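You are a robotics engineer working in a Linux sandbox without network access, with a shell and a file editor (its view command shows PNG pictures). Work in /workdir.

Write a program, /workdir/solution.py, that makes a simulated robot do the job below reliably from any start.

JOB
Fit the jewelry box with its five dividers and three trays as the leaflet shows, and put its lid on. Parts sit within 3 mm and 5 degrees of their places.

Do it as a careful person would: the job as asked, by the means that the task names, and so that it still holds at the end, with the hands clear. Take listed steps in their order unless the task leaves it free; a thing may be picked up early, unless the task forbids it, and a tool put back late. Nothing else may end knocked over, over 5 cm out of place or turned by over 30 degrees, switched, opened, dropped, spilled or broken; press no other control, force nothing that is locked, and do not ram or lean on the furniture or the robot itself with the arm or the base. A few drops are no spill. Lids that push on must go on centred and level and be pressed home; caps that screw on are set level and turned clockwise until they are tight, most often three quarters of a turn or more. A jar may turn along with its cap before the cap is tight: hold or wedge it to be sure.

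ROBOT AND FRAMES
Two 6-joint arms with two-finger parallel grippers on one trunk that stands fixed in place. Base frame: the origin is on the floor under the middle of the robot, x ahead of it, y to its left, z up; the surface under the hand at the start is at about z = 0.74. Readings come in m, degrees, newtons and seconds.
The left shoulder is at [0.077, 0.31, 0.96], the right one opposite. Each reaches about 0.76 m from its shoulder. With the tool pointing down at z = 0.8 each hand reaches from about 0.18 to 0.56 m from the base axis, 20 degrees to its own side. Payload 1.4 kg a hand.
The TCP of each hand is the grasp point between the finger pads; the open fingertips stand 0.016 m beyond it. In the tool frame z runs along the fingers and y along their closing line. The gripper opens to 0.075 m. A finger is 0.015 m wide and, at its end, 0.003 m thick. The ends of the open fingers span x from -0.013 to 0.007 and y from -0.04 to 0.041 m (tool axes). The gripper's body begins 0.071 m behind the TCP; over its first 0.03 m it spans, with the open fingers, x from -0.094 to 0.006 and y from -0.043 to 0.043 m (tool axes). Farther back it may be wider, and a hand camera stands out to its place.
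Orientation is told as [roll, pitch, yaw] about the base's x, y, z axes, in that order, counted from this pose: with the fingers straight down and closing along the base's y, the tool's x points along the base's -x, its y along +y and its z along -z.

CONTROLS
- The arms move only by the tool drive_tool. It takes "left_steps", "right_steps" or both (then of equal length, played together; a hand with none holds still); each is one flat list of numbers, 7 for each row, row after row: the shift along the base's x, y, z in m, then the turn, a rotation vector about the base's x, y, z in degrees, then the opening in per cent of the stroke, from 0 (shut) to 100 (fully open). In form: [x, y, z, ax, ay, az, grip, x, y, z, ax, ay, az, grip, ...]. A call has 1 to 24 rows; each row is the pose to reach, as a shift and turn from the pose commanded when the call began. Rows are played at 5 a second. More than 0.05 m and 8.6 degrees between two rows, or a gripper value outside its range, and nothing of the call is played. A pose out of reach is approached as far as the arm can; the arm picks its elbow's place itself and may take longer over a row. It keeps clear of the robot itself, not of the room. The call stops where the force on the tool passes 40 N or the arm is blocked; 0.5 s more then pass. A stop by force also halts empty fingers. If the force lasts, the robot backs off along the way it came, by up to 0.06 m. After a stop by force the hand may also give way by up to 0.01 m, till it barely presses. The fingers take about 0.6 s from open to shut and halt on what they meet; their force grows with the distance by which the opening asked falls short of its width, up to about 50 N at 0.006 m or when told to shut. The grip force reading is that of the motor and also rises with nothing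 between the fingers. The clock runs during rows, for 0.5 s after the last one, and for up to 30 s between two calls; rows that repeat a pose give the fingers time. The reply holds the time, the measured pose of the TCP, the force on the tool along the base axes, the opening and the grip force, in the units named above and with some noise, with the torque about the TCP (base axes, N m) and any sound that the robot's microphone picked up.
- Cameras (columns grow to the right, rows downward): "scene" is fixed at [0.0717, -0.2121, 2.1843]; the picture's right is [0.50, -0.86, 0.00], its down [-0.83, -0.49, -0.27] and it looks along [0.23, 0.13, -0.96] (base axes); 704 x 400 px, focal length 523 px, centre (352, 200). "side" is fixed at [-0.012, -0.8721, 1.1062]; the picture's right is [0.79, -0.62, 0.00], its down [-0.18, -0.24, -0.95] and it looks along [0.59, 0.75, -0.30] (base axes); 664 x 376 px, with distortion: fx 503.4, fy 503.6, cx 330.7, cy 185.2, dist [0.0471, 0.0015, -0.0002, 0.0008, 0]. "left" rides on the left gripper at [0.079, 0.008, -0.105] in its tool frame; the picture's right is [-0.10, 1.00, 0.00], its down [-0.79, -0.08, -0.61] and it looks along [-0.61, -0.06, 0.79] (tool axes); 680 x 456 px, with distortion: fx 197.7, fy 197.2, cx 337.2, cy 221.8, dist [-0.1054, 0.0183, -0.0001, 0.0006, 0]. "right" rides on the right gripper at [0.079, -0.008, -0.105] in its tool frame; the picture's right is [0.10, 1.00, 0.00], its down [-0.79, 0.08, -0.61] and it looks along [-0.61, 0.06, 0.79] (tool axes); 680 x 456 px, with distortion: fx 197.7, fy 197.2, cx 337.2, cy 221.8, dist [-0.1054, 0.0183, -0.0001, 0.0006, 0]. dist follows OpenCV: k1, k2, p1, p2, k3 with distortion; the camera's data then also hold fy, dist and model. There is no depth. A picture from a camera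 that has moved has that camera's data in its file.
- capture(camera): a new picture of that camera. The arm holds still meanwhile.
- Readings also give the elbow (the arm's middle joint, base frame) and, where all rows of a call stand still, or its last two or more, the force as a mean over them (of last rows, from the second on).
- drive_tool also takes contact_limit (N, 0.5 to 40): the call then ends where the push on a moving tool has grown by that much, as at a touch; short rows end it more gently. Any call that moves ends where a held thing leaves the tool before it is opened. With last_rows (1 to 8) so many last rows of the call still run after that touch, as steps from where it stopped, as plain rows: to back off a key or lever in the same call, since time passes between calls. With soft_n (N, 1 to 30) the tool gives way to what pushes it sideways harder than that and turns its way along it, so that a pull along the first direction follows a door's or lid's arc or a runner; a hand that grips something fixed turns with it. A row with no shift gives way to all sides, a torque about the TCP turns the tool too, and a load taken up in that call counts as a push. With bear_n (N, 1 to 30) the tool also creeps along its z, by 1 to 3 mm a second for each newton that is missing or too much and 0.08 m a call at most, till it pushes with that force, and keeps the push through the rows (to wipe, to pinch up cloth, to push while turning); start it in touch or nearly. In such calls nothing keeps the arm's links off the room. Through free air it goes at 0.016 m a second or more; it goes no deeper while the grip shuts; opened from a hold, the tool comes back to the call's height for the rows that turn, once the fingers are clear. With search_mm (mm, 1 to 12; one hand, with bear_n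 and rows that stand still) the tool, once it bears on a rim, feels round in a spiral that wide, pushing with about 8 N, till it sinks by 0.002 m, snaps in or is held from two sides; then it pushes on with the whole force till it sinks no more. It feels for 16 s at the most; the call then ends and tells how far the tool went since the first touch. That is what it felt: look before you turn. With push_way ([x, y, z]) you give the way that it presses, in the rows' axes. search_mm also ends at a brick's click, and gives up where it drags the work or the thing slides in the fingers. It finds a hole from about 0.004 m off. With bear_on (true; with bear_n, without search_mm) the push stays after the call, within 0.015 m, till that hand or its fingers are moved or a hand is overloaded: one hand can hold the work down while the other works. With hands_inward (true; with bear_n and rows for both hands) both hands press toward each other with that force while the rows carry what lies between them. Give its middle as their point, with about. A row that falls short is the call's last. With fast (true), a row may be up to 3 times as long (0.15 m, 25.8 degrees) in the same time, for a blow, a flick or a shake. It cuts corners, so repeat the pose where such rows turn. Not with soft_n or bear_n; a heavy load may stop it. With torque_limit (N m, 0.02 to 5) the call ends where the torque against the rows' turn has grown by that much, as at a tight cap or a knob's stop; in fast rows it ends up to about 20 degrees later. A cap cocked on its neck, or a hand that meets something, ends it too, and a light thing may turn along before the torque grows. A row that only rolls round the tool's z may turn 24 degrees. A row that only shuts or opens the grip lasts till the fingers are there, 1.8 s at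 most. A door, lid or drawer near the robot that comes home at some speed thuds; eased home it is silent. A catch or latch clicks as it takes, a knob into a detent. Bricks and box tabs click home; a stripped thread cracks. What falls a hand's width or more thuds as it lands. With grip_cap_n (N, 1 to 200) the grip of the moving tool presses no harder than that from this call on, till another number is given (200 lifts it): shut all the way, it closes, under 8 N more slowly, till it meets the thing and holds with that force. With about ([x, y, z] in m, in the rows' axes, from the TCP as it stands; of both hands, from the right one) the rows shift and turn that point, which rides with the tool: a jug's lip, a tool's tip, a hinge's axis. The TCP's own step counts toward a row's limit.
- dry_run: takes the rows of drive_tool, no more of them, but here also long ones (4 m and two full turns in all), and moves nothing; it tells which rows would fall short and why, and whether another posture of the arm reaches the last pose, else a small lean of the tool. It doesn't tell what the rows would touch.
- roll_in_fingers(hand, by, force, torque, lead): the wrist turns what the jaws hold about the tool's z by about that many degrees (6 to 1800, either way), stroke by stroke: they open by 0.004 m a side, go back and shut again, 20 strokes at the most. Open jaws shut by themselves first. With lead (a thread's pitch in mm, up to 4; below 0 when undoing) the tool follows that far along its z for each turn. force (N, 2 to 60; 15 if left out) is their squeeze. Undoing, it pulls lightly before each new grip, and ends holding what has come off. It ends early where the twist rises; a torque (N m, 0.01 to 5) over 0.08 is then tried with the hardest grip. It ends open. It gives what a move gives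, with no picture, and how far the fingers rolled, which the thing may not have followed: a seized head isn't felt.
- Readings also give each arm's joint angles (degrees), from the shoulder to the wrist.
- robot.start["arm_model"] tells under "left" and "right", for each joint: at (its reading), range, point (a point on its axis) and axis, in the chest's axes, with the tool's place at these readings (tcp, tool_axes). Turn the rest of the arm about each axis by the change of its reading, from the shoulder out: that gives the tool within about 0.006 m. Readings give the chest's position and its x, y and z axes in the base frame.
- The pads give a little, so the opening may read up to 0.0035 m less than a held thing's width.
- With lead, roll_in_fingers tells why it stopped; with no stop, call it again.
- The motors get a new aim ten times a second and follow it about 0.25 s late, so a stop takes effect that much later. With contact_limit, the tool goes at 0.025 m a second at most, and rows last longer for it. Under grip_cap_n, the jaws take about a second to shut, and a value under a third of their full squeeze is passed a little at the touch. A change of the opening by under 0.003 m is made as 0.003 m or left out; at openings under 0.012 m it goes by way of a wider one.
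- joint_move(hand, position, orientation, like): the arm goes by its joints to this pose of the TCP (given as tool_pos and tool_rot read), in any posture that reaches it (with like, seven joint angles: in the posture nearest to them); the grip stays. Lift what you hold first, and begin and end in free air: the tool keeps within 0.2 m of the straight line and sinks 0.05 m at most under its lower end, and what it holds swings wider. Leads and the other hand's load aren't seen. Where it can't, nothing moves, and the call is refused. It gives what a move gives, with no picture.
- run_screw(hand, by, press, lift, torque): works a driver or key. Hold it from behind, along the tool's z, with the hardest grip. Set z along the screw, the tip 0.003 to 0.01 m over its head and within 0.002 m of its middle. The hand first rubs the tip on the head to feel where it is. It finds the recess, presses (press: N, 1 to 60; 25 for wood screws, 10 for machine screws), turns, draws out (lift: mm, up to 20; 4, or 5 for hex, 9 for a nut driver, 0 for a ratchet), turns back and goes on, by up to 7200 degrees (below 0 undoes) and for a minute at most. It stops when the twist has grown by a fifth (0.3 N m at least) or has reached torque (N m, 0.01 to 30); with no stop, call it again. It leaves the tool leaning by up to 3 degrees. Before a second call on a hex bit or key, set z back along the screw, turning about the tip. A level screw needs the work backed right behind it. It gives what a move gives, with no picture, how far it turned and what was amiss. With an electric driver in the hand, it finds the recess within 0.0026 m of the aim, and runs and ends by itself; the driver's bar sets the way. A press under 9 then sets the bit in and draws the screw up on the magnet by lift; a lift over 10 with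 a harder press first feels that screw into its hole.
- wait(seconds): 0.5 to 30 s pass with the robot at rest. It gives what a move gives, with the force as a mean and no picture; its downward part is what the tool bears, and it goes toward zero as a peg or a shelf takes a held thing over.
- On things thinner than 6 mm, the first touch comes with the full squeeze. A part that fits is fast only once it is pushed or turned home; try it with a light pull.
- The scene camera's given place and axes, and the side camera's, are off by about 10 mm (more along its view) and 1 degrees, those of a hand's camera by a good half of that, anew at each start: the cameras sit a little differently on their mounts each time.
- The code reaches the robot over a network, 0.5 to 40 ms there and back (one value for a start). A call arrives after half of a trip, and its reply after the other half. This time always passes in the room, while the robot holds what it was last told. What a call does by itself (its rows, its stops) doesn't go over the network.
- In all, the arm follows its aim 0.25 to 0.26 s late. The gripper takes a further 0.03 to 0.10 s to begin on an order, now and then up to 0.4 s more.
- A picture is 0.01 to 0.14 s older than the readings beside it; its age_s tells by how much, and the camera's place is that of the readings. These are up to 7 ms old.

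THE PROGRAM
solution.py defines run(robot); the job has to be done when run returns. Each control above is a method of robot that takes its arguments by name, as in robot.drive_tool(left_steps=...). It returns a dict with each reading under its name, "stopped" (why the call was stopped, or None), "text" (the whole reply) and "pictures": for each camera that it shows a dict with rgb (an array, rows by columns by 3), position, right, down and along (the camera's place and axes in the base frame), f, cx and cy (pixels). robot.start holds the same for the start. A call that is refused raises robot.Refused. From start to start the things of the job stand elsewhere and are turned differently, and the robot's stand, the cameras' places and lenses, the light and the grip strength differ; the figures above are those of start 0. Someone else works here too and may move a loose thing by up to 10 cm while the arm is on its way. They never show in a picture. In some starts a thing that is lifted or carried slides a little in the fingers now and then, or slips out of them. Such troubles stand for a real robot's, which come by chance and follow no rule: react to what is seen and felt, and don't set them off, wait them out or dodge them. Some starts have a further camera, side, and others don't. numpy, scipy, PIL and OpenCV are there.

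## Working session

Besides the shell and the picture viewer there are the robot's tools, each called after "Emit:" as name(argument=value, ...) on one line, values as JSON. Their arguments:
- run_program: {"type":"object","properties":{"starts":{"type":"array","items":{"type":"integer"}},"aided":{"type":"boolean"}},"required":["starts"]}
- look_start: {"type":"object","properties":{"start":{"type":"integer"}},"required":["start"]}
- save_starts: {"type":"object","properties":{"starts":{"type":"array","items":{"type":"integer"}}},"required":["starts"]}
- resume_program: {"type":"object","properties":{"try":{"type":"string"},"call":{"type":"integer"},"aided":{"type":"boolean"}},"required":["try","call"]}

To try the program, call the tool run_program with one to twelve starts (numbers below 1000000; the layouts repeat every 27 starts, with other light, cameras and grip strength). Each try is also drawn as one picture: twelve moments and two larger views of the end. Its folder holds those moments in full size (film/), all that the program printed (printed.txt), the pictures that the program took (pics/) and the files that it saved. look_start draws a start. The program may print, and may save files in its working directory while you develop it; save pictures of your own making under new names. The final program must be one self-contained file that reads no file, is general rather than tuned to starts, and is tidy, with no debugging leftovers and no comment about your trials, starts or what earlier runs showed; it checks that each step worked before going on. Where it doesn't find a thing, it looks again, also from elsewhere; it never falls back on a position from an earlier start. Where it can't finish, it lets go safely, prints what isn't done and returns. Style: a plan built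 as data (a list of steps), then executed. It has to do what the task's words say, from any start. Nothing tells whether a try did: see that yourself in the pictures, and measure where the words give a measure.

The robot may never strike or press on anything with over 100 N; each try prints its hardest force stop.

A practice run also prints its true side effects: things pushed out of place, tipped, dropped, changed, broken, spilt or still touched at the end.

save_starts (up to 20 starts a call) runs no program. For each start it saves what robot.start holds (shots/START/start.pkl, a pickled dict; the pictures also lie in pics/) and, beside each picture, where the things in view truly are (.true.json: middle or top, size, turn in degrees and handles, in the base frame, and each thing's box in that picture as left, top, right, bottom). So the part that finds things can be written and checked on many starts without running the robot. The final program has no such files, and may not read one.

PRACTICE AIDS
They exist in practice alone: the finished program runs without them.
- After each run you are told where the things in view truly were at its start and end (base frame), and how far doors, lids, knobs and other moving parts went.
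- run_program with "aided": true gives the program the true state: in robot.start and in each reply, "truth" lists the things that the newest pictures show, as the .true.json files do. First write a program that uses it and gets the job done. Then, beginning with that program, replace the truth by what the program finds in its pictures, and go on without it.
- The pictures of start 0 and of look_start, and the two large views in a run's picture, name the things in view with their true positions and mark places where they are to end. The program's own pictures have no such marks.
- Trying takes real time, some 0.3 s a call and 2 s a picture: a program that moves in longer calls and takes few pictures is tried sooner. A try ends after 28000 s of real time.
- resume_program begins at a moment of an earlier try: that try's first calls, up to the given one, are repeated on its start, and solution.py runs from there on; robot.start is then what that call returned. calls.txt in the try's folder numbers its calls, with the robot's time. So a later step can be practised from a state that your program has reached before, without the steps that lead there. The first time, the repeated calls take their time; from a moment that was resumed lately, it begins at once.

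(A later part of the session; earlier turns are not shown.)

```bash
cd /workdir; cat src/h_work.py
```

```text
# ---------------------------------------------------------------- the work

NUDGES = ((0, 0), (0, 0), (0, 0), (0, 0.8), (0, -0.8), (1, 0), (-1, 0), (0, 0))     # where to try at the rim (mm)

# Where hands may pass a divider that is held by its edges, or else upside down: y toward the taker, z, its roll.
MEETINGS = {True: ((0.1, 0.15, 0.2), 0.92, (-20, 0, 20)), False: ((-0.08, 0, 0.08), 1.0, (-105, -90, 90, 105))}


class Worker(Cell):

    def find_all(self):
        for arm in self.arms:
            self.calibrate(arm)
        self.survey()
        self.inspect_box()

    def inspect_box(self):
        """A close look at the box, which also tells how far the scene camera is off."""
        if not self.box.located:
            raise Trouble("the box was not found")
        for arm in self.arms:
            if self.overlook(arm, self.box.T):
                self.regard(arm, self.box)

    # -- taking and letting go

    def regard(self, arm, thing):
        """Look at a thing till it keeps still; it has to be near where it is believed to be."""
        for _ in range(4):
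            before = (inv(arm.camera.T) @ thing.T)[:3, 3]
            agreement = self.look(arm, thing, *self.neighbours(thing, thing.T))[thing]
            if agreement == 0 or agreement is None and not self.holder(thing):
                break
            if np.linalg.norm((inv(arm.camera.T) @ thing.T)[:3, 3] - before) < 15 * MM:
                return
        raise Trouble(f"the {thing.kind.name} is not where it was")

    def approach(self, thing, grasp):
        arm, T = grasp.arm, grasp.taking(thing.T)
        arm.opening = grasp.opening(30)
        back = 0.09 if self.holder(thing) else (arm.lowest(T) - self.clear_height()) / T[2, 2]
        self.travel(arm, T @ shift(z=-back))
        self.regard(arm, thing)

    def grip(self, thing, choose):
        """Close a hand on a thing, by the grasp that `choose` gives for its latest pose."""
        grasp = None
        for _ in range(4):
            last, grasp = grasp, choose()
            if grasp is None:
                raise Trouble(f"no grasp reaches the {thing.kind.name}")
            if last and last.arm is grasp.arm and last.tool[:3, 1] @ grasp.tool[:3, 1] > 0.9:
                break
            self.approach(thing, grasp)
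        arm = grasp.arm
        arm.opening = grasp.opening(18)
        arm.glide(grasp.taking(thing.T) @ shift(z=-0.032), 0.012)
        self.regard(arm, thing)
        T = grasp.taking(thing.T) @ shift(z=2 * MM * grasp.by_edges)
        arm.lower(T, T[:3, 2], 4 * MM, limit=4)
        self.regard(arm, thing)
        miss = as_step(inv(grasp.taking(thing.T)) @ arm.tool.T)
        if np.linalg.norm(miss[:3]) > 5 * MM:
            raise Trouble(f"the fingers did not get round the {thing.kind.name}")
        arm.set_opening(0)
        roll = roll_of(thing.T)
        if grasp.by_edges and abs(abs(roll) - 90) > 15 and arm.width < 8 * MM:  # the pads have stood it on an edge
            swing = rolled(180 * round(roll / 180) - roll)
            thing.local, grasp = thing.local @ swing, replace(grasp, tool=inv(swing) @ grasp.tool, width=6 * MM)
        if not -3.6 * MM < arm.width - grasp.width < 4 * MM:
            arm.set_opening(grasp.opening(18))
            raise Trouble(f"the fingers missed the {thing.kind.name}")
        return grasp

    def take(self, thing, choose):
        """Grip a thing, which then rides with the hand; gives the arm."""
        slack = 3 if is_askew(thing.T) else 1
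        grasp = self.grip(thing, choose)
        arm, tips, wanted = grasp.arm, grasp.arm.tool.T @ FINGERTIPS, grasp.tool @ FINGERTIPS
        off = as_step(inv(tips) @ thing.T @ wanted) * [1, 0, 1, 0, 1, 0]    # the pads set the rest straight
        self.belief.put(thing, tips @ as_pose(off) @ inv(wanted), arm.tool, np.zeros(6))
        self.belief.loosen(thing, spread(1, 1, slack, 8 if grasp.by_edges else 1.5, slack, 1.5), tips)
        arm.held, arm.grasp = thing, grasp
        thing.place, thing.lost_at, thing.troubles = None, None, 0
        return arm

    def pick(self, thing, choose):
        arm = self.take(thing, choose)
        back = UP if gap(self.box.shape, self.box.T, footprint(thing.shape, thing.T)) < 0 else -arm.tool.T[:3, 2]
        arm.draw(0.018 * (UP + back) / (1 + back[2]), 0.005)
        self.rise(arm, back)

    def meeting(self, giver):
        """Where a hand best holds a divider in the air, and the grasp by which the other takes it from its top."""
        thing, taker, options = giver.held, self.other(giver), []
        sides, z, rolls = MEETINGS[giver.grasp.by_edges]
        places = itertools.product((0.34, 0.4, 0.46), sides, range(0, 360, 15), rolls)
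        for (x, y, yaw, roll), whim in zip(places, self.whims()):
            T = flat(x, y * SIDE[taker.hand], z, yaw) @ turn("x", roll)
            P = T @ inv(thing.local)
            cost = self.strain(giver, [P, P @ shift(z=-0.07)]) + whim
            for grasp in self.grasps(thing, T)[:8] if cost < np.inf else ():
                balls = giver.balls(P)[:-2], taker.balls(grasp.taking(T))[:-2]
                low = max(self.clear_height() - 0.02 - (ball[:, 2] - ball[:, 3]).min() for ball in balls)
                cramped = max(0.046 - ball_gap(*balls), low, 0) / (2 * MM)
                options.append((cost + grasp.cost + abs(grasp.roll) / 2 + cramped, P, grasp))
        if not options:
            raise Trouble(f"the hands cannot meet to pass the {thing.kind.name}")
        return min(options, key=lambda option: option[0])[1:]

    def hand_over(self, giver):
        """Pass a divider that had tipped over to the other hand, which takes it the right way up."""
        thing, taker = giver.held, self.other(giver)
        P, grasp = self.meeting(giver)
        self.park(taker)
        self.travel(giver, P)
        self.belief.loosen(giver.error, spread(4, 4, 4, 2, 2, 2))
        self.belief.loosen(thing, SLIDE, giver.tool.T @ FINGERTIPS)
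        try:
            self.take(thing, lambda: grasp)
        except Trouble:
            taker.glide(grasp.taking(thing.T) @ shift(z=-0.09))
            self.park(taker)
            raise
        giver.held = None
        giver.set_opening(giver.grasp.opening(22))
        giver.draw(-0.07 * giver.tool.T[:3, 2], 0.007)
        self.park(giver)
        self.travel(taker, flat(0.34, 0.25 * SIDE[taker.hand], 0.9, 0) @ DOWN)

    def sees_hold(self, arm):
        """Look how the held part sits in the fingers; False if it is nowhere near where it should be."""
        thing = arm.held
        self.belief.loosen(thing, SLIDE, arm.tool.T @ FINGERTIPS)
        return self.look(arm, thing)[thing] != 0

    def let_go(self, arm, parent):
        thing = arm.held
        self.belief.put(thing, thing.T, parent, spread(0.8, 0.8, 1.2, 1.5, 0.8, 0.7))
        arm.held, arm.opening = None, arm.grasp.opening(9)
        arm.play([shift(z=np.clip(arm.push(-UP) - 1.5, 0, 6) * 0.6 * MM) @ arm.aim] * 3)
        arm.draw(0.025 * UP, 0.007)
        self.rise(arm)

    # -- the box

    def awkwardness(self, B):
        """How hard it is to reach all places in the box when it stands at B."""
        left, right = self.arms
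        total = 0
        for arm, name, x, y in ((left, "long", 0, 20.5), (left, "short", 45, 0), (right, "red", -60, 0), (right, "lid", 0, 0)):
            kind = KINDS[name]
            goal = B @ flat(x * MM, y * MM, (BOX_RIM - kind.ledges[0]) * MM, 90 * (name == "short"))
            total += min(((pitch - kind.pitch) / 15) ** 2
                         + self.putting(arm, goal @ half @ grip_pose(*kind.grips[0][:4], pitch), hover_height(kind))
                         for pitch in (5, 15, 25, 35) for half in HALF_TURNS)
        return min(total, 1000)

    def crowding(self, start, end):
        """How much the box would crowd other things on its way and at its end: the cost and the worst of them."""
        way, costs = between(start, end), []
        for thing in self.loose():
            if thing is not self.box and distance(thing.T, end) < 0.42:
                points = footprint(thing.shape, thing.T)
                gaps = [gap(self.box.shape, moved(start, way * t), points) for t in np.linspace(0, 1, 6)]
                wanted = 8 * MM if thing.kind.name in BOARDS else 20 * MM
                short = max(0, min(gaps[0], 8 * MM) - min(gaps)) + max(0, wanted - gaps[-1]) / 2
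                costs.append(((short / (5 * MM)) ** 2, thing))
        return sum(cost for cost, _ in costs), max(costs, key=lambda pair: pair[0], default=(0, None))[1]

    def best_site(self):
        """Where the box is best worked on, and what has to make room for it first."""
        now = self.box.T
        sites = [now] + [flat(x, y, now[2, 3], yaw) for x in np.arange(0.32, 0.47, 0.02)
                         for y in np.arange(-0.03, 0.13, 0.025) for yaw in (-102, -90, -78)]
        options = []
        for B in sites:
            cost = self.awkwardness(B) + (B is not now) * (1 + 8 * distance(B, now))
            if cost < min((option[0] for option in options), default=np.inf):
                crowding, worst = self.crowding(now, B)
                options.append((cost + crowding, B, None))
                if worst and worst.kind.name in (*TRAYS, "lid"):
                    worst.located = False
                    options.append((cost + 6 + self.crowding(now, B)[0], B, worst))
                    worst.located = True
        return min(options, key=lambda option: option[0])[1:]

    def bring_box(self):
        """Slide the box to where both arms can work in it."""
        box = self.box
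        for _ in range(4):
            site, obstacle = self.best_site()
            if obstacle:
                self.set_aside(obstacle, keep_clear=[moved(box.T, between(box.T, site) * t) for t in (0.5, 1)])
            elif is_near(site, box.T):
                break
            else:
                self.slide_box(site)
        self.box_site = box.T

    def slide_box(self, site):
        box = self.box

        def choose():
            found = [(grasp.cost + self.strain(grasp.arm, [grasp.taking(site), shift(z=0.04) @ grasp.taking(site)]), grasp)
                     for grasp in self.grasps(box, box.T) if abs(grasp.roll) < 5]
            found = sorted((pair for pair in found if pair[0] < np.inf), key=lambda pair: pair[0])
            return next((grasp for _, grasp in found if self.can_take(box, box.T, grasp)), None)
        grasp = self.grip(box, choose)
        arm, start, hold = grasp.arm, box.T, inv(box.T) @ grasp.arm.tool.T
        aims = [arm.as_read(B @ hold) for B in line(start, site, 0.008)]
        if self.clearance(arm, aims) < ARMS_APART:
            self.park(self.other(arm))
        try:
            arm.play(aims)
        finally:
            box.local = moved(start, between(start, arm.tool.T @ inv(hold)) * [1, 1, 0, 0, 0, 1])
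            self.belief.loosen(box, spread(6, 6, 0.3, 0.1, 0.1, 5))
            arm.glide(arm.tool.T)
            arm.set_opening(grasp.opening(20))
        self.rise(arm)
        self.regard(arm, box)

    # -- moving a thing out of the way or into reach

    def resting_places(self, thing, keep_clear):
        """Free level poses for a thing on the table or on a board, nearest first."""
        found = []
        obstacles = [(other.shape, other.T, 0.012 if other is self.rack else 0.035) for other in self.loose()
                     if other is not thing and other.kind.name != "board"]
        obstacles += [(self.box.shape, B, 0.035) for B in keep_clear]
        for x, y, yaw in itertools.product(np.arange(0.3, 0.56, 0.04), np.arange(-0.48, 0.49, 0.04), range(0, 180, 45)):
            T = flat(x, y, TABLE, yaw)
            points = footprint(thing.shape, T, 0.025)
            if points[:, 0].min() < 0.2 or abs(points[:, 1]).max() > 0.54:
                continue
            if any(gap(shape, S, points) < least for shape, S, least in obstacles):
                continue
            for board in self.loose("board"):
                if gap(board.shape, board.T, points) < 0.012:
                    within = (abs(apply(inv(board.T), points)[:, :2]) < board.shape.hi[0, :2] - 0.01).all()
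                    T = shift(z=board.shape.hi[0, 2]) @ T if within else None
            if T is not None:
                found.append(T)
        return sorted(found, key=lambda T: distance(T, thing.T))

    def rest_for(self, arm, keep_clear, goal):
        """Where an arm can put down what it holds, as it was taken, so that it can be taken well afterwards."""
        thing, (_, aside, down) = arm.held, arm.grasp.tool[:3, 2]
        lie = np.eye(4) if arm.grasp.upright else rolled(np.arctan2(-aside, -down) / DEG)
        lie = shift(z=-apply(lie, thing.shape.corners)[:, 2].min()) @ lie
        for place, half in itertools.product(self.resting_places(thing, keep_clear), HALF_TURNS):
            T = place @ half @ lie
            P = T @ inv(thing.local)
            if self.putting(arm, P, 0.08) < 1 and self.room(shift(z=0.01) @ P, arm.grasp.opening(30), thing) > 0:
                arm.held = None
                direct = goal is not None and arm.grasp.upright
                after = self.transfer(thing, T, goal) if direct else next(iter(self.grasps(thing, T)), None)
                arm.held = thing
                if after and after.cost < 4 + self.failures:
                    return T
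        raise Trouble(f"there is no room to put the {thing.kind.name} down")

    def set_aside(self, thing, keep_clear=(), goal=None):
        if not self.holder(thing):
            self.subject = thing
            self.pick(thing, lambda: self.any_grasp(thing))
        arm = self.holder(thing)
        T = self.rest_for(arm, keep_clear, goal)
        self.travel(arm, shift(z=self.clear_height() - TABLE) @ T @ inv(thing.local))
        arm.glide(shift(z=0.02 if self.sees_hold(arm) else 0.05) @ T @ inv(thing.local))
        arm.lower(shift(z=-0.012) @ T @ inv(thing.local), step=2 * MM)
        self.let_go(arm, None)
        self.belief.put(thing, pose((*thing.T[:2, 3], T[2, 3]), T[:3, :3]), None, spread(4, 4, 3, 3, 3, 3))
        self.regard(arm, thing)

    def way_out(self, thing):
        """A shift over a free stretch, after most of which a loose thing could be gripped; None if there is none."""
        points = apply(thing.T, thing.shape.points) + 2.5 * MM * UP
        for length in (0.035, 0.06, 0.1):
            options = []
            for bearing in range(0, 360, 20):
                way = length * turn("z", bearing)[:3, 0]
                passed = np.concatenate([points + t * way for t in np.linspace(0.15, 1, 6)])
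                if all(shape.depth(apply(inv(B), passed)).max() < 0 for shape, B in self.bodies(but=thing)):
                    grasps = [self.free_grasp(thing, pose(t * way) @ thing.T) for t in (0.6, 1)]
                    options += [(sum(grasp.cost for grasp in grasps), way)] if all(grasps) else []
            if options:
                return min(options, key=lambda option: option[0])[1]
        return None

    def drag(self, thing):
        """Draw a tipped divider into the open, with shut fingers pressed on its back."""
        way, options = self.way_out(thing), []
        if way is None:
            return

        def touching(lean):
            return pose(apply(thing.T, (thing.shape.lo[0] + thing.shape.hi[0]) / 2) + 3 * MM * UP) @ lean
        for arm, yaw, pitch in itertools.product(self.free_arms(), range(-90, 91, 30), range(0, 61, 10)):
            lean = turn("z", yaw) @ grip_pose(0, 0, -8 * np.sin(pitch * DEG), 0, pitch)
            poses = [pose(step) @ touching(lean) for step in (0.03 * UP, 0 * way, way / 2, way)]
            if all(self.room(P, 0.002, thing) > 0 for P in poses):
                options.append((self.strain(arm, poses) + (pitch / 20) ** 2, arm, lean))
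        cost, arm, lean = min(options, key=lambda option: option[0], default=(np.inf, None, None))
        if cost < np.inf:
            arm.opening = 0.002
            self.travel(arm, shift(z=self.clear_height() - arm.lowest(touching(lean))) @ touching(lean))
            self.regard(arm, thing)
            arm.glide(shift(z=0.02) @ touching(lean))
            self.regard(arm, thing)
            arm.lower(shift(z=-0.012) @ touching(lean), step=2 * MM, limit=5)
            arm.draw(way, 0.004)
            self.belief.put(thing, pose(0.8 * way) @ thing.T, None, spread(6, 6, 6, 5, 8, 8))
            self.rise(arm)
            self.regard(arm, thing)

    # -- putting a part into the box

    def post(self, watcher, thing, T, poses, elsewhere=False):
        """Set a free hand where it best sees the box and a part at T, while the other hand passes through poses."""
        view, arm, box = watcher.view, self.other(watcher), self.box
        outline = apply(box.T, np.r_[box.shape.corners, footprint(box.shape, shift(z=BOX_RIM * MM), 0.07)[:-1]])
        points = np.r_[outline, apply(T, thing.shape.points[::len(thing.shape.points) // 20])]
        busy = np.concatenate([arm.balls(P) for P in poses]
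                              + [arm_balls(arm.hand, P) for P in arm.sweep(poses[0], self.clear_height())[::2]])
        holder, whims = gripper_shape(arm.width), self.whims()

        def worth(P):
            C = P @ watcher.camera.local
            rays, local = points - C[:3, 3], apply(inv(C), points)
            shown = view.shows(view.pixels(local)) & (unit(local)[:, 2] > 0.5)
            clear = shown & (holder.cast(poses[-1], C[:3, 3], rays)[0] > 1)
            broadside = np.linalg.norm(np.cross(unit(rays), T[:3, 0]), axis=1)
            sharpness = (clear * broadside / np.linalg.norm(rays, axis=1)).sum()
            return shown[:len(outline)].mean() ** 2 * sharpness * (1 - 0.15 * next(whims))

        def is_open(P):
            if elsewhere and np.linalg.norm(between(watcher.tool.T, P)[:3]) < 0.1:
                return False
            balls = watcher.balls(P)
            return (watcher.margin(P) > 4 and balls[:, 0].max() < 0.58 and ball_gap(balls, busy) > ARMS_APART + 0.008
                    and gap(box.shape, box.T, P[None, :3, 3]) > 0.02
                    and self.clearance(watcher, watcher.sweep(P, self.clear_height())) > ARMS_APART)

        options, floor = [(1.25 * worth(watcher.tool.T), watcher.tool.T)], self.clear_height()
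        for bearing, distance, skew, pitch in itertools.product(
                range(60, 161, 20), np.arange(0.18, 0.4, 0.04), range(-50, 51, 25), (0, 25)):
            eye = flat(*box.T[:2, 3], TABLE + 0.2, SIDE[watcher.hand] * bearing) @ shift(x=distance)
            P = eye @ turn("z", 180 + skew) @ turn("y", -pitch) @ DOWN @ pose(-watcher.camera.local[:3, 3])
            P = shift(z=max(0, floor - watcher.lowest(P))) @ P
            options.append((worth(P), P))
        best = next((P for _, P in sorted(options, key=lambda option: -option[0]) if is_open(P)), None)
        if best is not None and best is not options[0][1]:
            watcher.opening = 0.012
            self.travel(watcher, best)

    def watch(self, thing):
        """Look at the box and at a part on its way into it with both hands; the plainest sights count first."""
        self.shoot(*self.arms)
        seen = {self.box: [], thing: []}
        sizes = {(arm, sight): self.edges(arm.view, sight).plainness.sum() for arm in self.arms for sight in seen}
        for arm, sight in sorted(sizes, key=lambda pair: (pair[0].held is not pair[1], -sizes[pair])):
            if sight is self.box and thing.kind.name == "lid" and gap(thing.shape, thing.T, arm.tool.T[None, :3, 3]) < 0:
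                continue
            minor = sight is thing and any(seen[sight]) and sizes[arm, sight] < 0.5 * sizes[self.other(arm), sight]
            seen[sight].append(self.match(arm, sight, confirm=minor))
        if not any(seen[self.box]):
            raise Trouble("the box does not show where it should")
        if 0 in seen[thing] and not any(seen[thing]):
            raise Trouble(f"the {thing.kind.name} does not show where it should")

    def over(self, arm, place, height, aside=0):
        """The tool pose that holds a part some mm over a place in the box and some mm aside along the box."""
        return self.box.T @ shift(aside * MM, 0, height * MM) @ place @ inv(arm.held.local)

    def misfit(self, thing, place):
        """How far a part is from a place: along its x and y, and with the highest corner of its foot (mm)."""
        S = inv(self.box.T @ place) @ thing.T
        return np.r_[abs(S[:2, 3]), apply(S, thing.shape.corners[::2])[:, 2].max()] / MM

    def after_touch(self, arm, place):
        """Look at a held part that may have touched the box; gives its misfit."""
        self.belief.loosen(arm.held, SLIDE / 3, arm.tool.T @ FINGERTIPS)
        self.belief.loosen(self.box, spread(0.7, 0.7, 0, 0, 0, 0.3))
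        self.watch(arm.held)
        return self.misfit(arm.held, place)

    def enter(self, arm, place, aside):
        """Bring the held part past the box's rim."""
        thing, rim = arm.held, arm.held.kind.ledges[0]
        for attempt, nudge in enumerate(NUDGES):
            nudged = place @ shift(*np.multiply(nudge, MM))
            arm.glide(self.over(arm, nudged, rim + 17, aside), 0.003)
            for height in (9, 4):
                arm.lower(self.over(arm, nudged, rim + height, aside))
                self.watch(thing)
            if thing.kind.name == "lid" and attempt % 2:
                self.tuck(arm, place)
            arm.lower(self.over(arm, nudged, rim - 5.5, aside), limit=2.5, patience=4)
            if self.after_touch(arm, place)[2] < max(rim - 2.5, thing.kind.leeway[2]):
                return
            arm.draw(25 * MM * UP, 0.008)
        raise Trouble(f"the {thing.kind.name} does not pass the rim")

    def tuck(self, arm, place):
        """Dip a corner of the lid into the box, slide it into the box's corner and lay the lid level there."""
        corner = shift(*arm.held.shape.hi[0, :2])
        tip = corner @ turn("y", 2.5) @ turn("x", -3.5) @ inv(corner)
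        inside, against, level = (self.over(arm, place @ shift(off * MM, off * MM) @ lean, 0)
                                  for off, lean in ((-4, tip), (8, tip), (6, np.eye(4))))
        arm.glide(shift(z=0.012) @ inside, 0.002)
        arm.lower(inside, limit=1.5)
        arm.carry(inside, against, 0.002)
        arm.carry(against, shift(z=-1.5 * MM) @ level, 0.001)
        self.belief.loosen(self.box, spread(4, 4, 0, 0, 0, 2))

    def sink(self, arm, place, aside):
        """Bring the held part from the rim down onto its place."""
        kind = arm.held.kind
        for attempt in range(8):
            for ledge in kind.ledges[1:]:
                arm.lower(self.over(arm, place, ledge + 6, aside), step=4 * MM, limit=5)
                arm.lower(self.over(arm, place, ledge - 3, aside), limit=3.5, patience=3)
            arm.lower(self.over(arm, place, 8), step=4 * MM, limit=5)
            arm.lower(self.over(arm, place, -4), limit=4)
            along, _, height = self.after_touch(arm, place)
            down = height < kind.leeway[2] - 0.8 * (kind.name != "lid")
            if down and (along < kind.leeway[0] - 0.8 or attempt > 2):
                return
            if down or attempt % 2:
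                arm.draw(7 * MM * UP, 0.004)
            if not down:
                arm.wiggle(2 * MM)
        raise Trouble(f"the {kind.name} does not go down")

    def seat(self, arm, place, drift):
        """Lower the held part into its place; `drift` tells how far off it keeps along the box at each ledge."""
        thing, watcher = arm.held, self.other(arm)
        hover, bottom, rim = (self.over(arm, place, height) for height in (
            hover_height(thing.kind) / MM, 0, thing.kind.ledges[0]))
        for elsewhere in (False, True):
            self.post(watcher, thing, rim @ thing.local, [hover, bottom, rim], elsewhere)
            agreement = self.look(watcher, self.box)[self.box]
            if agreement is None or agreement > 0.75:
                break
        self.travel(arm, self.over(arm, place, hover_height(thing.kind) / MM))
        self.belief.loosen(thing, SLIDE, arm.tool.T @ FINGERTIPS)
        self.watch(thing)
        self.enter(arm, place, drift[0])
        self.sink(arm, place, drift[1])
        self.let_go(arm, self.box)
        if thing.kind.name == "lid":    # from one side, a lid that rides on the rim can look seated
            self.post(arm, thing, thing.T, [watcher.tool.T])
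            self.belief.loosen(thing, spread(3, 3, 2, 1.5, 1.5, 1))
        self.watch(thing)

    def is_home(self, thing, place):
        turned = abs(yaw_of(inv(self.box.T @ place) @ thing.T))
        return turned < 4.5 and (self.misfit(thing, place) < thing.kind.leeway).all()

    def precedence(self, part):
        """Of like parts, one in a hand goes first, then one astray in the box, then the one that is easiest to take."""
        if not part.located or self.holder(part):
            return -99 if part.located else 99
        if gap(self.box.shape, self.box.T, footprint(part.shape, part.T)) < 0:
            return -1
        blocked = self.free_grasp(part, part.T) is None
        return np.linalg.norm(part.T[:2, 3]) + is_askew(part.T) + 2 * blocked + 0.6 * part.troubles

    def put_in(self, name, x, y, yaw, drift=(0, 0)):
        """Put a part of a kind at its place in the box (mm and degrees in the box's frame)."""
        place = flat(x * MM, y * MM, (BOX_RIM - KINDS[name].ledges[0]) * MM, yaw)
        thing = self.subject = min((part for part in self.of_kind(name) if part.place is None), key=self.precedence)
        if not thing.located:
            raise Trouble(f"no {name} was found")
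        for _ in range(7):
            arm = self.holder(thing)
            if arm is None:
                if is_askew(thing.T) and not self.free_grasp(thing, thing.T):
                    self.drag(thing)
                self.pick(thing, lambda: self.transfer(thing, thing.T, self.box.T @ place) or self.any_grasp(thing))
            elif thing.troubles > 1 or not self.sees_hold(arm):
                self.set_aside(thing, goal=self.box.T @ place)
            elif not arm.grasp.upright:
                self.hand_over(arm)
            elif self.way_round(arm, place) is None:
                self.set_aside(thing, goal=self.box.T @ place)
            else:
                break
        else:
            raise Trouble(f"no hold brings the {name} to its place")
        place = self.way_round(arm, place)
        self.seat(arm, place, drift)
        if not self.is_home(thing, place):
            raise Trouble(f"the {name} does not sit in its place")
        thing.place = place

    # -- after trouble

    def recover(self):
        """Get the hands clear, find everything anew and bring the box back if it has been moved."""
        for arm in self.arms:
            if arm.has_dropped():
                self.lose(arm.held)
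                arm.held = None
            if arm.held is None and arm.opening == 0:
                arm.set_opening(min(arm.width + 0.012, STROKE))
            self.rise(arm)
        if self.subject:
            self.subject.troubles += 1
            if not self.holder(self.subject) and (self.subject.troubles > 1 or is_askew(self.subject.T)):
                self.lose(self.subject)
        self.survey()
        if self.box_site is not None and self.awkwardness(self.box.T) > self.awkwardness(self.box_site) + 4:
            self.bring_box()

    def put_down(self, arm):
        """Put a held part on a free place, or failing that on whatever lies below."""
        try:
            self.set_aside(arm.held)
        except Trouble:
            if arm.held:
                arm.lower(shift(z=TABLE - 0.01 - arm.lowest(arm.tool.T)) @ arm.tool.T, step=4 * MM)
                self.let_go(arm, None)

    def finish(self):
        for arm in self.arms:
            if arm.held:
                self.put_down(arm)
            self.park(arm)


# ---------------------------------------------------------------- the plan

PLAN = [
    ("find the things", Worker.find_all, ()),
    ("slide the box within reach of both arms", Worker.bring_box, ()),
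    ("fit the far long divider", Worker.put_in, ("long", 0, 20.5, 0)),
    ("fit the near long divider", Worker.put_in, ("long", 0, -20.5, 0)),
    ("fit the right short divider", Worker.put_in, ("short", 45, 0, 90)),
    ("fit the middle short divider", Worker.put_in, ("short", 0, 0, 90)),
    ("fit the left short divider", Worker.put_in, ("short", -45, 0, 90)),
    ("put the red tray on the left", Worker.put_in, ("red", -59.5, 0, 0, (3, 0))),
    ("put the green tray in the middle", Worker.put_in, ("green", -0.3, 0, 0, (3, 2))),
    ("put the blue tray on the right", Worker.put_in, ("blue", 59.4, 0, 0, (-1.5, 0.3))),
    ("put the lid on", Worker.put_in, ("lid", 0, 0, 0)),
]
ATTEMPTS = 12


def attempt(worker, title, action, arguments):
    """Try a step till it works; after each failure the robot takes stock first."""
    worker.subject = None
    for failures in range(ATTEMPTS):
        worker.failures = failures
        try:
            if failures:
                worker.recover()
            action(worker, *arguments)
            return True
        except (Trouble, worker.robot.Refused) as trouble:
            print(f"{title}: {trouble}")
    return False


def run(robot):
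    worker, left = Worker(robot), list(PLAN)
    while left and attempt(worker, *left[0]):
        left.pop(0)
    attempt(worker, "clear the hands", Worker.finish, ())
    print("not done: " + "; ".join(step[0] for step in left) if left else "done")
```

```bash
cd /workdir; cat src/e_arm.py src/f_things.py
```

```text
# ---------------------------------------------------------------- the arms

STROKE = 0.075
STEERING = np.array([0.35] * 5 + [0.7])     # the share of a miss that one step makes up; more makes soft joints hunt
ARMS_APART = 0.055
GRIPPER_BALLS = MM * np.array([(-44, 0, -190, 45), (-44, 0, -130, 50), (-50, 0, -85, 62), (-5, 0, -85, 50),
                               (40, 0, -120, 30), (82, 0, -112, 32), (-15, 0, -40, 42), (-3, 0, 0, 22)])


class Trouble(Exception):
    """A step did not work out."""


def arm_balls(hand, T):
    """Balls (x, y, z, radius) that enclose an arm whose tool is at T."""
    q = joints_for(hand, T)[0]
    shoulder = shift(0.06, 0.3 * SIDE[hand], 0.96) @ turn("z", -SIDE[hand] * q[0]) @ shift(x=0.02) @ turn("y", q[1])
    forearm = shoulder @ shift(z=UPPER_ARM) @ turn("y", q[2])
    centres = apply(forearm, np.linspace([-0.03, 0, 0], FOREARM, 6))
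    return np.r_[np.c_[centres, np.full(6, 0.05)], np.c_[apply(T, GRIPPER_BALLS[:, :3]), GRIPPER_BALLS[:, 3]]]


def ball_gap(a, b):
    return (np.linalg.norm(a[:, None, :3] - b[:, :3], axis=2) - a[:, None, 3] - b[:, 3]).min()


def trunk_gap(T):
    """How far a gripper at T keeps ahead of the robot's trunk, or above it."""
    x, _, z = apply(T, GRIPPER_BALLS[:, :3]).T - GRIPPER_BALLS[:, 3]
    return np.maximum(x - 0.15, z - 0.93).min()


def line(A, B, step, swing=4):
    """Poses on the straight way from A to B."""
    way = between(A, B)
    count = int(max(np.linalg.norm(way[:3]) / step, np.linalg.norm(way[3:]) / (swing * DEG))) + 1
    return [moved(A, way * k / count) for k in range(1, count + 1)]


class Arm:
    """One arm. Poses are true ones; `read` and `aim` are those of its motors."""

    def __init__(self, robot, hand, belief):
        self.robot, self.hand, self.belief = robot, hand, belief
        self.read = self.aim = self.reading(robot.start)
        self.width = self.opening = robot.start[f"{hand}_gripper_width"]
        self.error = Frame(pose(self.read[:3, 3]))
        self.tool = Frame(pose(R=self.read[:3, :3]), self.error)
        self.camera = Frame(parent=self.tool)
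        self.forces = [np.zeros(3)]     # the readings of force since the last glide through free air
        self.held = self.grasp = self.view = self.white = None
        belief.reset(self.error, spread(5, 5, 3, 2.2, 2.2, 3))

    def reading(self, reply):
        R = Rotation.from_euler("xyz", reply[f"{self.hand}_tool_rot"], degrees=True).as_matrix()
        return pose(reply[f"{self.hand}_tool_pos"], R @ DOWN[:3, :3])

    def follow(self, reply):
        """Take in new readings; the error of the pose changes with the way that the arm has gone."""
        read, self.width = self.reading(reply), reply[f"{self.hand}_gripper_width"]
        step = between(self.read, read)
        way = np.linalg.norm(step[:3]) / 0.2 + np.linalg.norm(step[3:]) / (80 * DEG)
        self.belief.loosen(self.error, spread(2.8, 2.8, 2, 0.7, 0.7, 0.5) * np.sqrt(min(way, 2.5) + 0.005))
        self.error.local = pose(self.error.local[:3, 3] + step[:3], self.error.local[:3, :3])
        self.read, self.tool.local = read, pose(R=read[:3, :3])

    def as_read(self, T):
        return pose(T[:3, 3] - self.error.local[:3, 3] + self.read[:3, 3], self.error.local[:3, :3].T @ T[:3, :3])

    def margin(self, *poses):
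        """How far the worst of some poses is from the limits of reach, in degrees."""
        return min(min(joints_for(self.hand, T)[1], trunk_gap(T) / MM) for T in map(self.as_read, poses))

    def outward(self, T):
        """The level way from the shoulder to a pose."""
        return unit((T[:3, 3] - [0.06, 0.3 * SIDE[self.hand], 0]) * [1, 1, 0])

    def balls(self, T):
        return arm_balls(self.hand, self.as_read(T))

    def lowest(self, T):
        """The height of the lowest point of the gripper and of what it holds, with the tool at T."""
        points = np.array([(0, -self.width / 2, 0.017), (0, self.width / 2, 0.017), (0.1, 0, -0.092)])
        if self.held:
            points = np.r_[points, apply(self.held.local, self.held.shape.corners)]
        return apply(T, points)[:, 2].min()

    def has_dropped(self):
        return self.held is not None and self.width < max(self.grasp.width - 3.6 * MM, 0.6 * MM)

    def lag(self):
        return self.aim[:3, 3] - self.read[:3, 3]

    def play(self, aims, **options):
        """Drive through poses of the motors."""
        aims = [P for A, B in zip([self.aim] + aims, aims) for P in line(A, B, 0.048, 8.3)]
        for first in range(0, len(aims), 24):
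            part = aims[first:first + 24]
            rows = [[*between(self.aim, T) / np.repeat([1, DEG], 3), 100 * min(self.opening / STROKE, 1)] for T in part]
            reply = self.robot.drive_tool(**{f"{self.hand}_steps": [float(v) for v in np.ravel(rows)]}, **options)
            self.follow(reply)
            self.aim = part[-1]
            self.forces.append(np.array(reply[f"{self.hand}_force"]))
            if reply["stopped"] or "out of reach" in reply["text"]:
                self.aim = self.read
                raise Trouble(f"the {self.hand} arm stopped: {reply['stopped'] or 'out of reach'}")

    def set_opening(self, opening, **options):
        self.opening = opening
        self.play([self.aim] * 3, **options)

    def sweep(self, T, floor):
        """Poses of the motors on the way to T by the joints, kept as high as its ends or as a floor."""
        start, end = (joints_for(self.hand, P)[0] for P in (self.aim, self.as_read(T)))
        fine = [tool_at(self.hand, q) for q in np.linspace(start, end, 12)]
        steps = np.array([between(a, b) for a, b in zip(fine, fine[1:])]).reshape(-1, 2, 3)
        rows = 11 * (np.linalg.norm(steps, axis=2) / [0.04, 0.13]).max()
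        times = np.linspace(0, 1, int((1.9 if self.held else 1.35) * rows) + 3)[1:]
        times = times - 0.3 * np.sin(2 * np.pi * times) / (2 * np.pi)
        poses = [tool_at(self.hand, start + t * (end - start)) for t in times]
        floor = min(floor, self.lowest(self.aim), self.lowest(poses[-1]))
        return [within_limits(self.hand, shift(z=max(0, floor - self.lowest(P))) @ P) for P in poses]

    def glide(self, T, step=0.008):
        """Go straight to T through free air."""
        self.play(line(self.aim, self.as_read(T), step))
        del self.forces[:-1]

    def draw(self, way, step):
        """Shift the aim, keeping the corrections that it holds."""
        self.play(line(self.aim, pose(way) @ self.aim, step))

    def carry(self, A, B, step):
        """Move the aim as from pose A to pose B, keeping the corrections that it holds."""
        self.play(line(self.aim, moved(self.aim, between(A, B)), step))

    def push(self, way):
        """How hard the tool pushes along a way, beyond what it read in free air."""
        return (np.median(self.forces[:5], axis=0) - self.forces[-1]) @ way

    def lower(self, T, way=-UP, step=1.5 * MM, limit=3.0, patience=0):
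        """Feed the tool along a way till it is level with T, steering toward T; False if it is held up first.

        Joints that keep moving one way follow small corrections best, so the feed is steady. Once the
        tool pushes with the limit, it only steers, for as many steps as its patience lasts.
        """
        for _ in range(60):
            miss = between(self.tool.T, T)
            ahead, excess = miss[:3] @ way, self.push(way) - limit
            patience -= excess > 0
            if ahead < 0.5 * MM or patience < 0:
                break
            miss[:3] -= ahead * way
            feed = min(step, max(ahead, 1.5 * MM)) if excess <= 0 else -min(excess, 3) * 0.3 * MM
            self.play([moved(self.aim, STEERING * miss + np.r_[feed * way, 0, 0, 0])])
        return ahead < 0.5 * MM

    def wiggle(self, size, turns=2):
        """Let the aim circle round where it is, rocking a little."""
        phases = np.linspace(0, 2 * np.pi * turns, 10 * turns + 1)[1:]
        sizes = size * np.minimum(1, np.minimum(phases, phases[-1] - phases) / 1.8)
        self.play([moved(self.aim, s * np.array([np.cos(a), np.sin(a), 0, 0, 0, 7 * np.sin(1.5 * a)]))
                   for a, s in zip(phases, sizes)])


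# ---------------------------------------------------------------- the things of the job

@dataclass(frozen=True)
class Kind:
    name: str
    shape: Shape
    stand: float    # height of its foot above the table at the start (mm)
    slack: tuple    # doubt of that height (mm) and of its tilt about x and y (degrees)
    grips: tuple = ()   # fingertip point x, y, z (mm), the tool's yaw, the width held (mm), reluctance
    pitch: float = 0    # the forward lean of the tool that suits it best
    ledges: tuple = ()  # heights over its place (mm) at which it can catch on the way in
    leeway: tuple = (5, 5, 3)   # how far off it may seem to sit along its axes (mm); grooves and walls hold it closer


TRAY_GRIPS = ((0, 0, 8, 0, 6, 0), *((0, y, 8, 0, 4, 3) for y in both(56)),
              *((x, y, 8, 90, 4, 3) for x in both(27) for y in both(28)))
BOX_GRIPS = tuple((x, y, z, 90 * (y == 0), 11, reluctance) for x, y in ((0, 64.5), (0, -64.5), (94.5, 0), (-94.5, 0))
                  for z, reluctance in ((42, 0), (56, 5)))
KINDS = {kind.name: kind for kind in (
    Kind("box", box_shape(), 0, (0.5, 0.15, 0.15), BOX_GRIPS, 10),
    Kind("rack", rack_shape(), 0, (0.5, 0.15, 0.15)),
    Kind("board", Shape([BOARD]), 0, (0.5, 0.15, 0.15)),
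    Kind("long", divider_shape(183, SHORT_GROOVES, (0, 13.1), (13.1, DIVIDER_HEIGHT)), 9, (0.5, 3, 0.3),
         ((0, 0, 9, 0, 6, 0),), 0, (54,)),
    Kind("short", divider_shape(123, LONG_GROOVES, (14.3, DIVIDER_HEIGHT), (0, 14.3)), 9, (0.5, 3, 0.3),
         ((-3, 0, 13, 0, 6, 0),), 0, (54, 28, 14)),
    *(Kind(colour, tray_shape(colour), 5, (4, 4, 6), TRAY_GRIPS, 10, (26, 18), (2.4, 5, 3))
      for colour in TRAYS),
    Kind("lid", lid_shape(), 6, (4, 2.5, 3), ((0, 0, 16, 0, 14, 0), (0, 0, 16, 90, 60, 2)), 15, (5,), (3.5, 3.5, 3.6)),
)}
COUNTS = {"box": 1, "rack": 1, "board": 1, "long": 2, "short": 3, "red": 1, "green": 1, "blue": 1, "lid": 1}
END_GRIPS = {"long": (56, 70, 82), "short": (52, 45)}
OFF_MIDDLE = {"long": 30, "short": 5}   # how far along a divider the fingers may be from their best place in the box
ROLLS = dict.fromkeys(DIVIDERS, (0, *(side * roll for roll in range(3, 25, 3) for side in (-1, 1))))


class Thing(Frame):
    """Its parent is None while it lies loose, a tool frame while held, and the box once it is put in."""

    def __init__(self, kind):
        super().__init__()
        self.kind, self.shape = kind, kind.shape
        self.located = self.fallen = False
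        self.place = self.lost_at = None
        self.troubles = 0

    def level(self):
        """The level pose under its middle, at the height of its pattern."""
        x, y, _ = apply(self.T, self.shape.bounds.mean(0))
        return flat(x, y, TABLE + PATTERNS[self.kind.name][0], yaw_of(self.T))

    def top(self):
        return TABLE + 0.14 if self.fallen else apply(self.T, self.shape.corners)[:, 2].max()


@dataclass
class Grasp:
    arm: Arm
    tool: np.ndarray    # the tool's pose in the thing's frame once it is held
    width: float
    roll: float         # how far the tool leans sideways from that pose while it takes the thing
    cost: float

    def taking(self, T):
        tips = shift(z=10 * MM)
        return T @ self.tool @ tips @ turn("x", self.roll) @ inv(tips)

    def opening(self, extra):
        return min(self.width + extra * MM, STROKE)

    @property
    def upright(self):
        """Whether the fingers reach down over the thing from its top."""
        return self.tool[2, 2] < -0.6 and not self.by_edges

    @property
    def by_edges(self):
        """Whether a divider is held from top edge to bottom edge."""
        return abs(self.tool[2, 1]) > 0.3


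def grip_pose(x, y, z, yaw, pitch):
    z += 8 * abs(np.sin(pitch * DEG))
    return flat(x * MM, y * MM, z * MM, yaw) @ turn("y", -pitch) @ DOWN @ shift(3 * MM, 0, -16 * MM)


def rolled(degrees):
    """A divider's turn about its middle line."""
    middle = shift(z=DIVIDER_HEIGHT / 2 * MM)
    return middle @ turn("x", degrees) @ inv(middle)


def holds(kind, T):
    """The ways to hold a kind of thing that rests at T: (tool pose in its frame, width, cost)."""
    frame, grips, roll = np.eye(4), kind.grips, roll_of(T)
    if kind.name in DIVIDERS and abs(roll) > 30:
        # One that has tipped over is taken across, near an end, so that the other hand can take its middle.
        frame = rolled(-roll if abs(roll) < 150 else 180)
        corners = apply(inv(frame), kind.shape.corners) / MM
        z = corners[:, 2].min() + (2.2 if abs(roll) < 150 else 12)
        grips = [(side * x, 0, z, 0, np.ptp(corners[:, 1]), 0) for x in END_GRIPS[kind.name] for side in (-1, 1)]
        grips += [(-3, *grips[0][1:5], -3)] * int(abs(roll) < 60)
    for (x, y, z, yaw, width, cost), half, pitch in itertools.product(grips, HALF_TURNS, range(0, 51, 5)):
        tool = frame @ half @ grip_pose(x, y, z, yaw, pitch)
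        in_the_way = grips is not kind.grips and x < -10
        yield tool, width * MM, cost + 4 * in_the_way + ((pitch - kind.pitch) / 15) ** 2


def is_askew(T):
    return T[2, 2] < np.cos(12 * DEG)


def footprint(shape, T, step=0.012):
    """Points round the foot of a shape's bounding box."""
    (x0, y0, _), (x1, y1, _) = shape.bounds
    corners = np.array([[x0, y0, 0], [x1, y0, 0], [x1, y1, 0], [x0, y1, 0], [x0, y0, 0]])
    sides = [np.linspace(a, b, int(np.linalg.norm(b - a) / step) + 2) for a, b in zip(corners, corners[1:])]
    return apply(T, np.concatenate(sides + [np.zeros((1, 3))]))


def gap(shape, T, points):
    """The least level distance of points from a shape's bounding box (negative inside)."""
    return (abs(apply(inv(T), points)[:, :2]) - shape.bounds[1, :2]).max(1).min()
```

```bash
cd /workdir; cat tmp/cond.py; cat tmp/t_w.py; python tmp/cond.py 035_start140 600 720 | head -120
```

```text
import sys,re
run,lo,hi=sys.argv[1],int(sys.argv[2]),int(sys.argv[3]); pat=re.compile(sys.argv[4] if len(sys.argv)>4 else 'DROP|PRINT|examined|verdicts|meeting|approach|gripped|set_aside')
for l in open(f'/workdir/runs/{run}/say.txt'):
    m=re.match(r'#(\d+) ',l)
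    if m and lo<=int(m.group(1))<=hi and pat.search(l):
        l=l.rstrip()
        if 'verdicts' in l: l=' '.join(l.split(' ')[:13])
        if 'examined' in l:
            m=re.search(r'(True|False) \[(.*?)\]',l); p=[float(x)/1000 for x in m.group(2).split()]
            T=eval(l[l.rindex('[(['):]) if '[([' in l else []
            l=l[:l.rindex('[([')]+str(min(T,key=lambda t:sum((a-b)**2 for a,b in zip(t[0],p)))) if T else l
        l=re.sub(r' err \[.*','',l); l=re.sub(r'PRINT [^:]*:','PRINT',l); l=re.sub(r' +',' ',l)
        print(l[:int(sys.argv[5]) if len(sys.argv)>5 else 190])
import pickle,sys,numpy as np
run=sys.argv[1]; L=pickle.load(open(f'/workdir/runs/{run}/log.pkl','rb')); h=sys.argv[2]
for r in sys.argv[3:]:
    a,b=map(int,r.split('-'))
    for i in range(a,b+1):
        n,k,x=L[i-1]
        if f'{h}_tool_pos' in x: print(i,n,len(k.get(h+'_steps',[]))//7,np.round(np.array(x[f'{h}_tool_pos'])*1000,1),x[f'{h}_tool_rot'],'F',x[f'{h}_force'],'w',x[f'{h}_gripper_width'],x[f'{h}_grasp_force'])
        else:
            t=x.get('truth'); t=t['things'] if isinstance(t,dict) else t or []
            print(i,n,[(y['name'][:5],y['centre'],y['tilt']) for y in t if y.get('tilt',0)>2])
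#621 verdicts 36 2 85/1.00(r88 p-0 z743) 84/1.00(r89 p-0 z744) 84/1.00(r89 p-0 z744)
#623 examined short at [460. 180.] True [454.8 184.6 742.9] tilt 89 ['L:short 1.00/113/s0'] ERR [-0.3 0.3 -0.9] ([0.453, 0.181, 0.743], 90)
#649 PRINT no grasp reaches the short
#661 verdicts 36 2 91/1.00(r90 p-0 z743) 91/1.00(r90 p-0 z744) 91/1.00(r90 p-0 z743)
#663 examined short at [457.5 180. ] True [453.2 183.7 742.7] tilt 89 ['L:short 1.00/115/s0'] ERR [ 0.6 0.4 -1.1] ([0.452, 0.181, 0.743], 90)
#689 approach short left pitch 90 roll -9 w 27.6 cost 2.4 [445.9 195.9 744.5] 17
#708 PRINT the fingers missed the short
```

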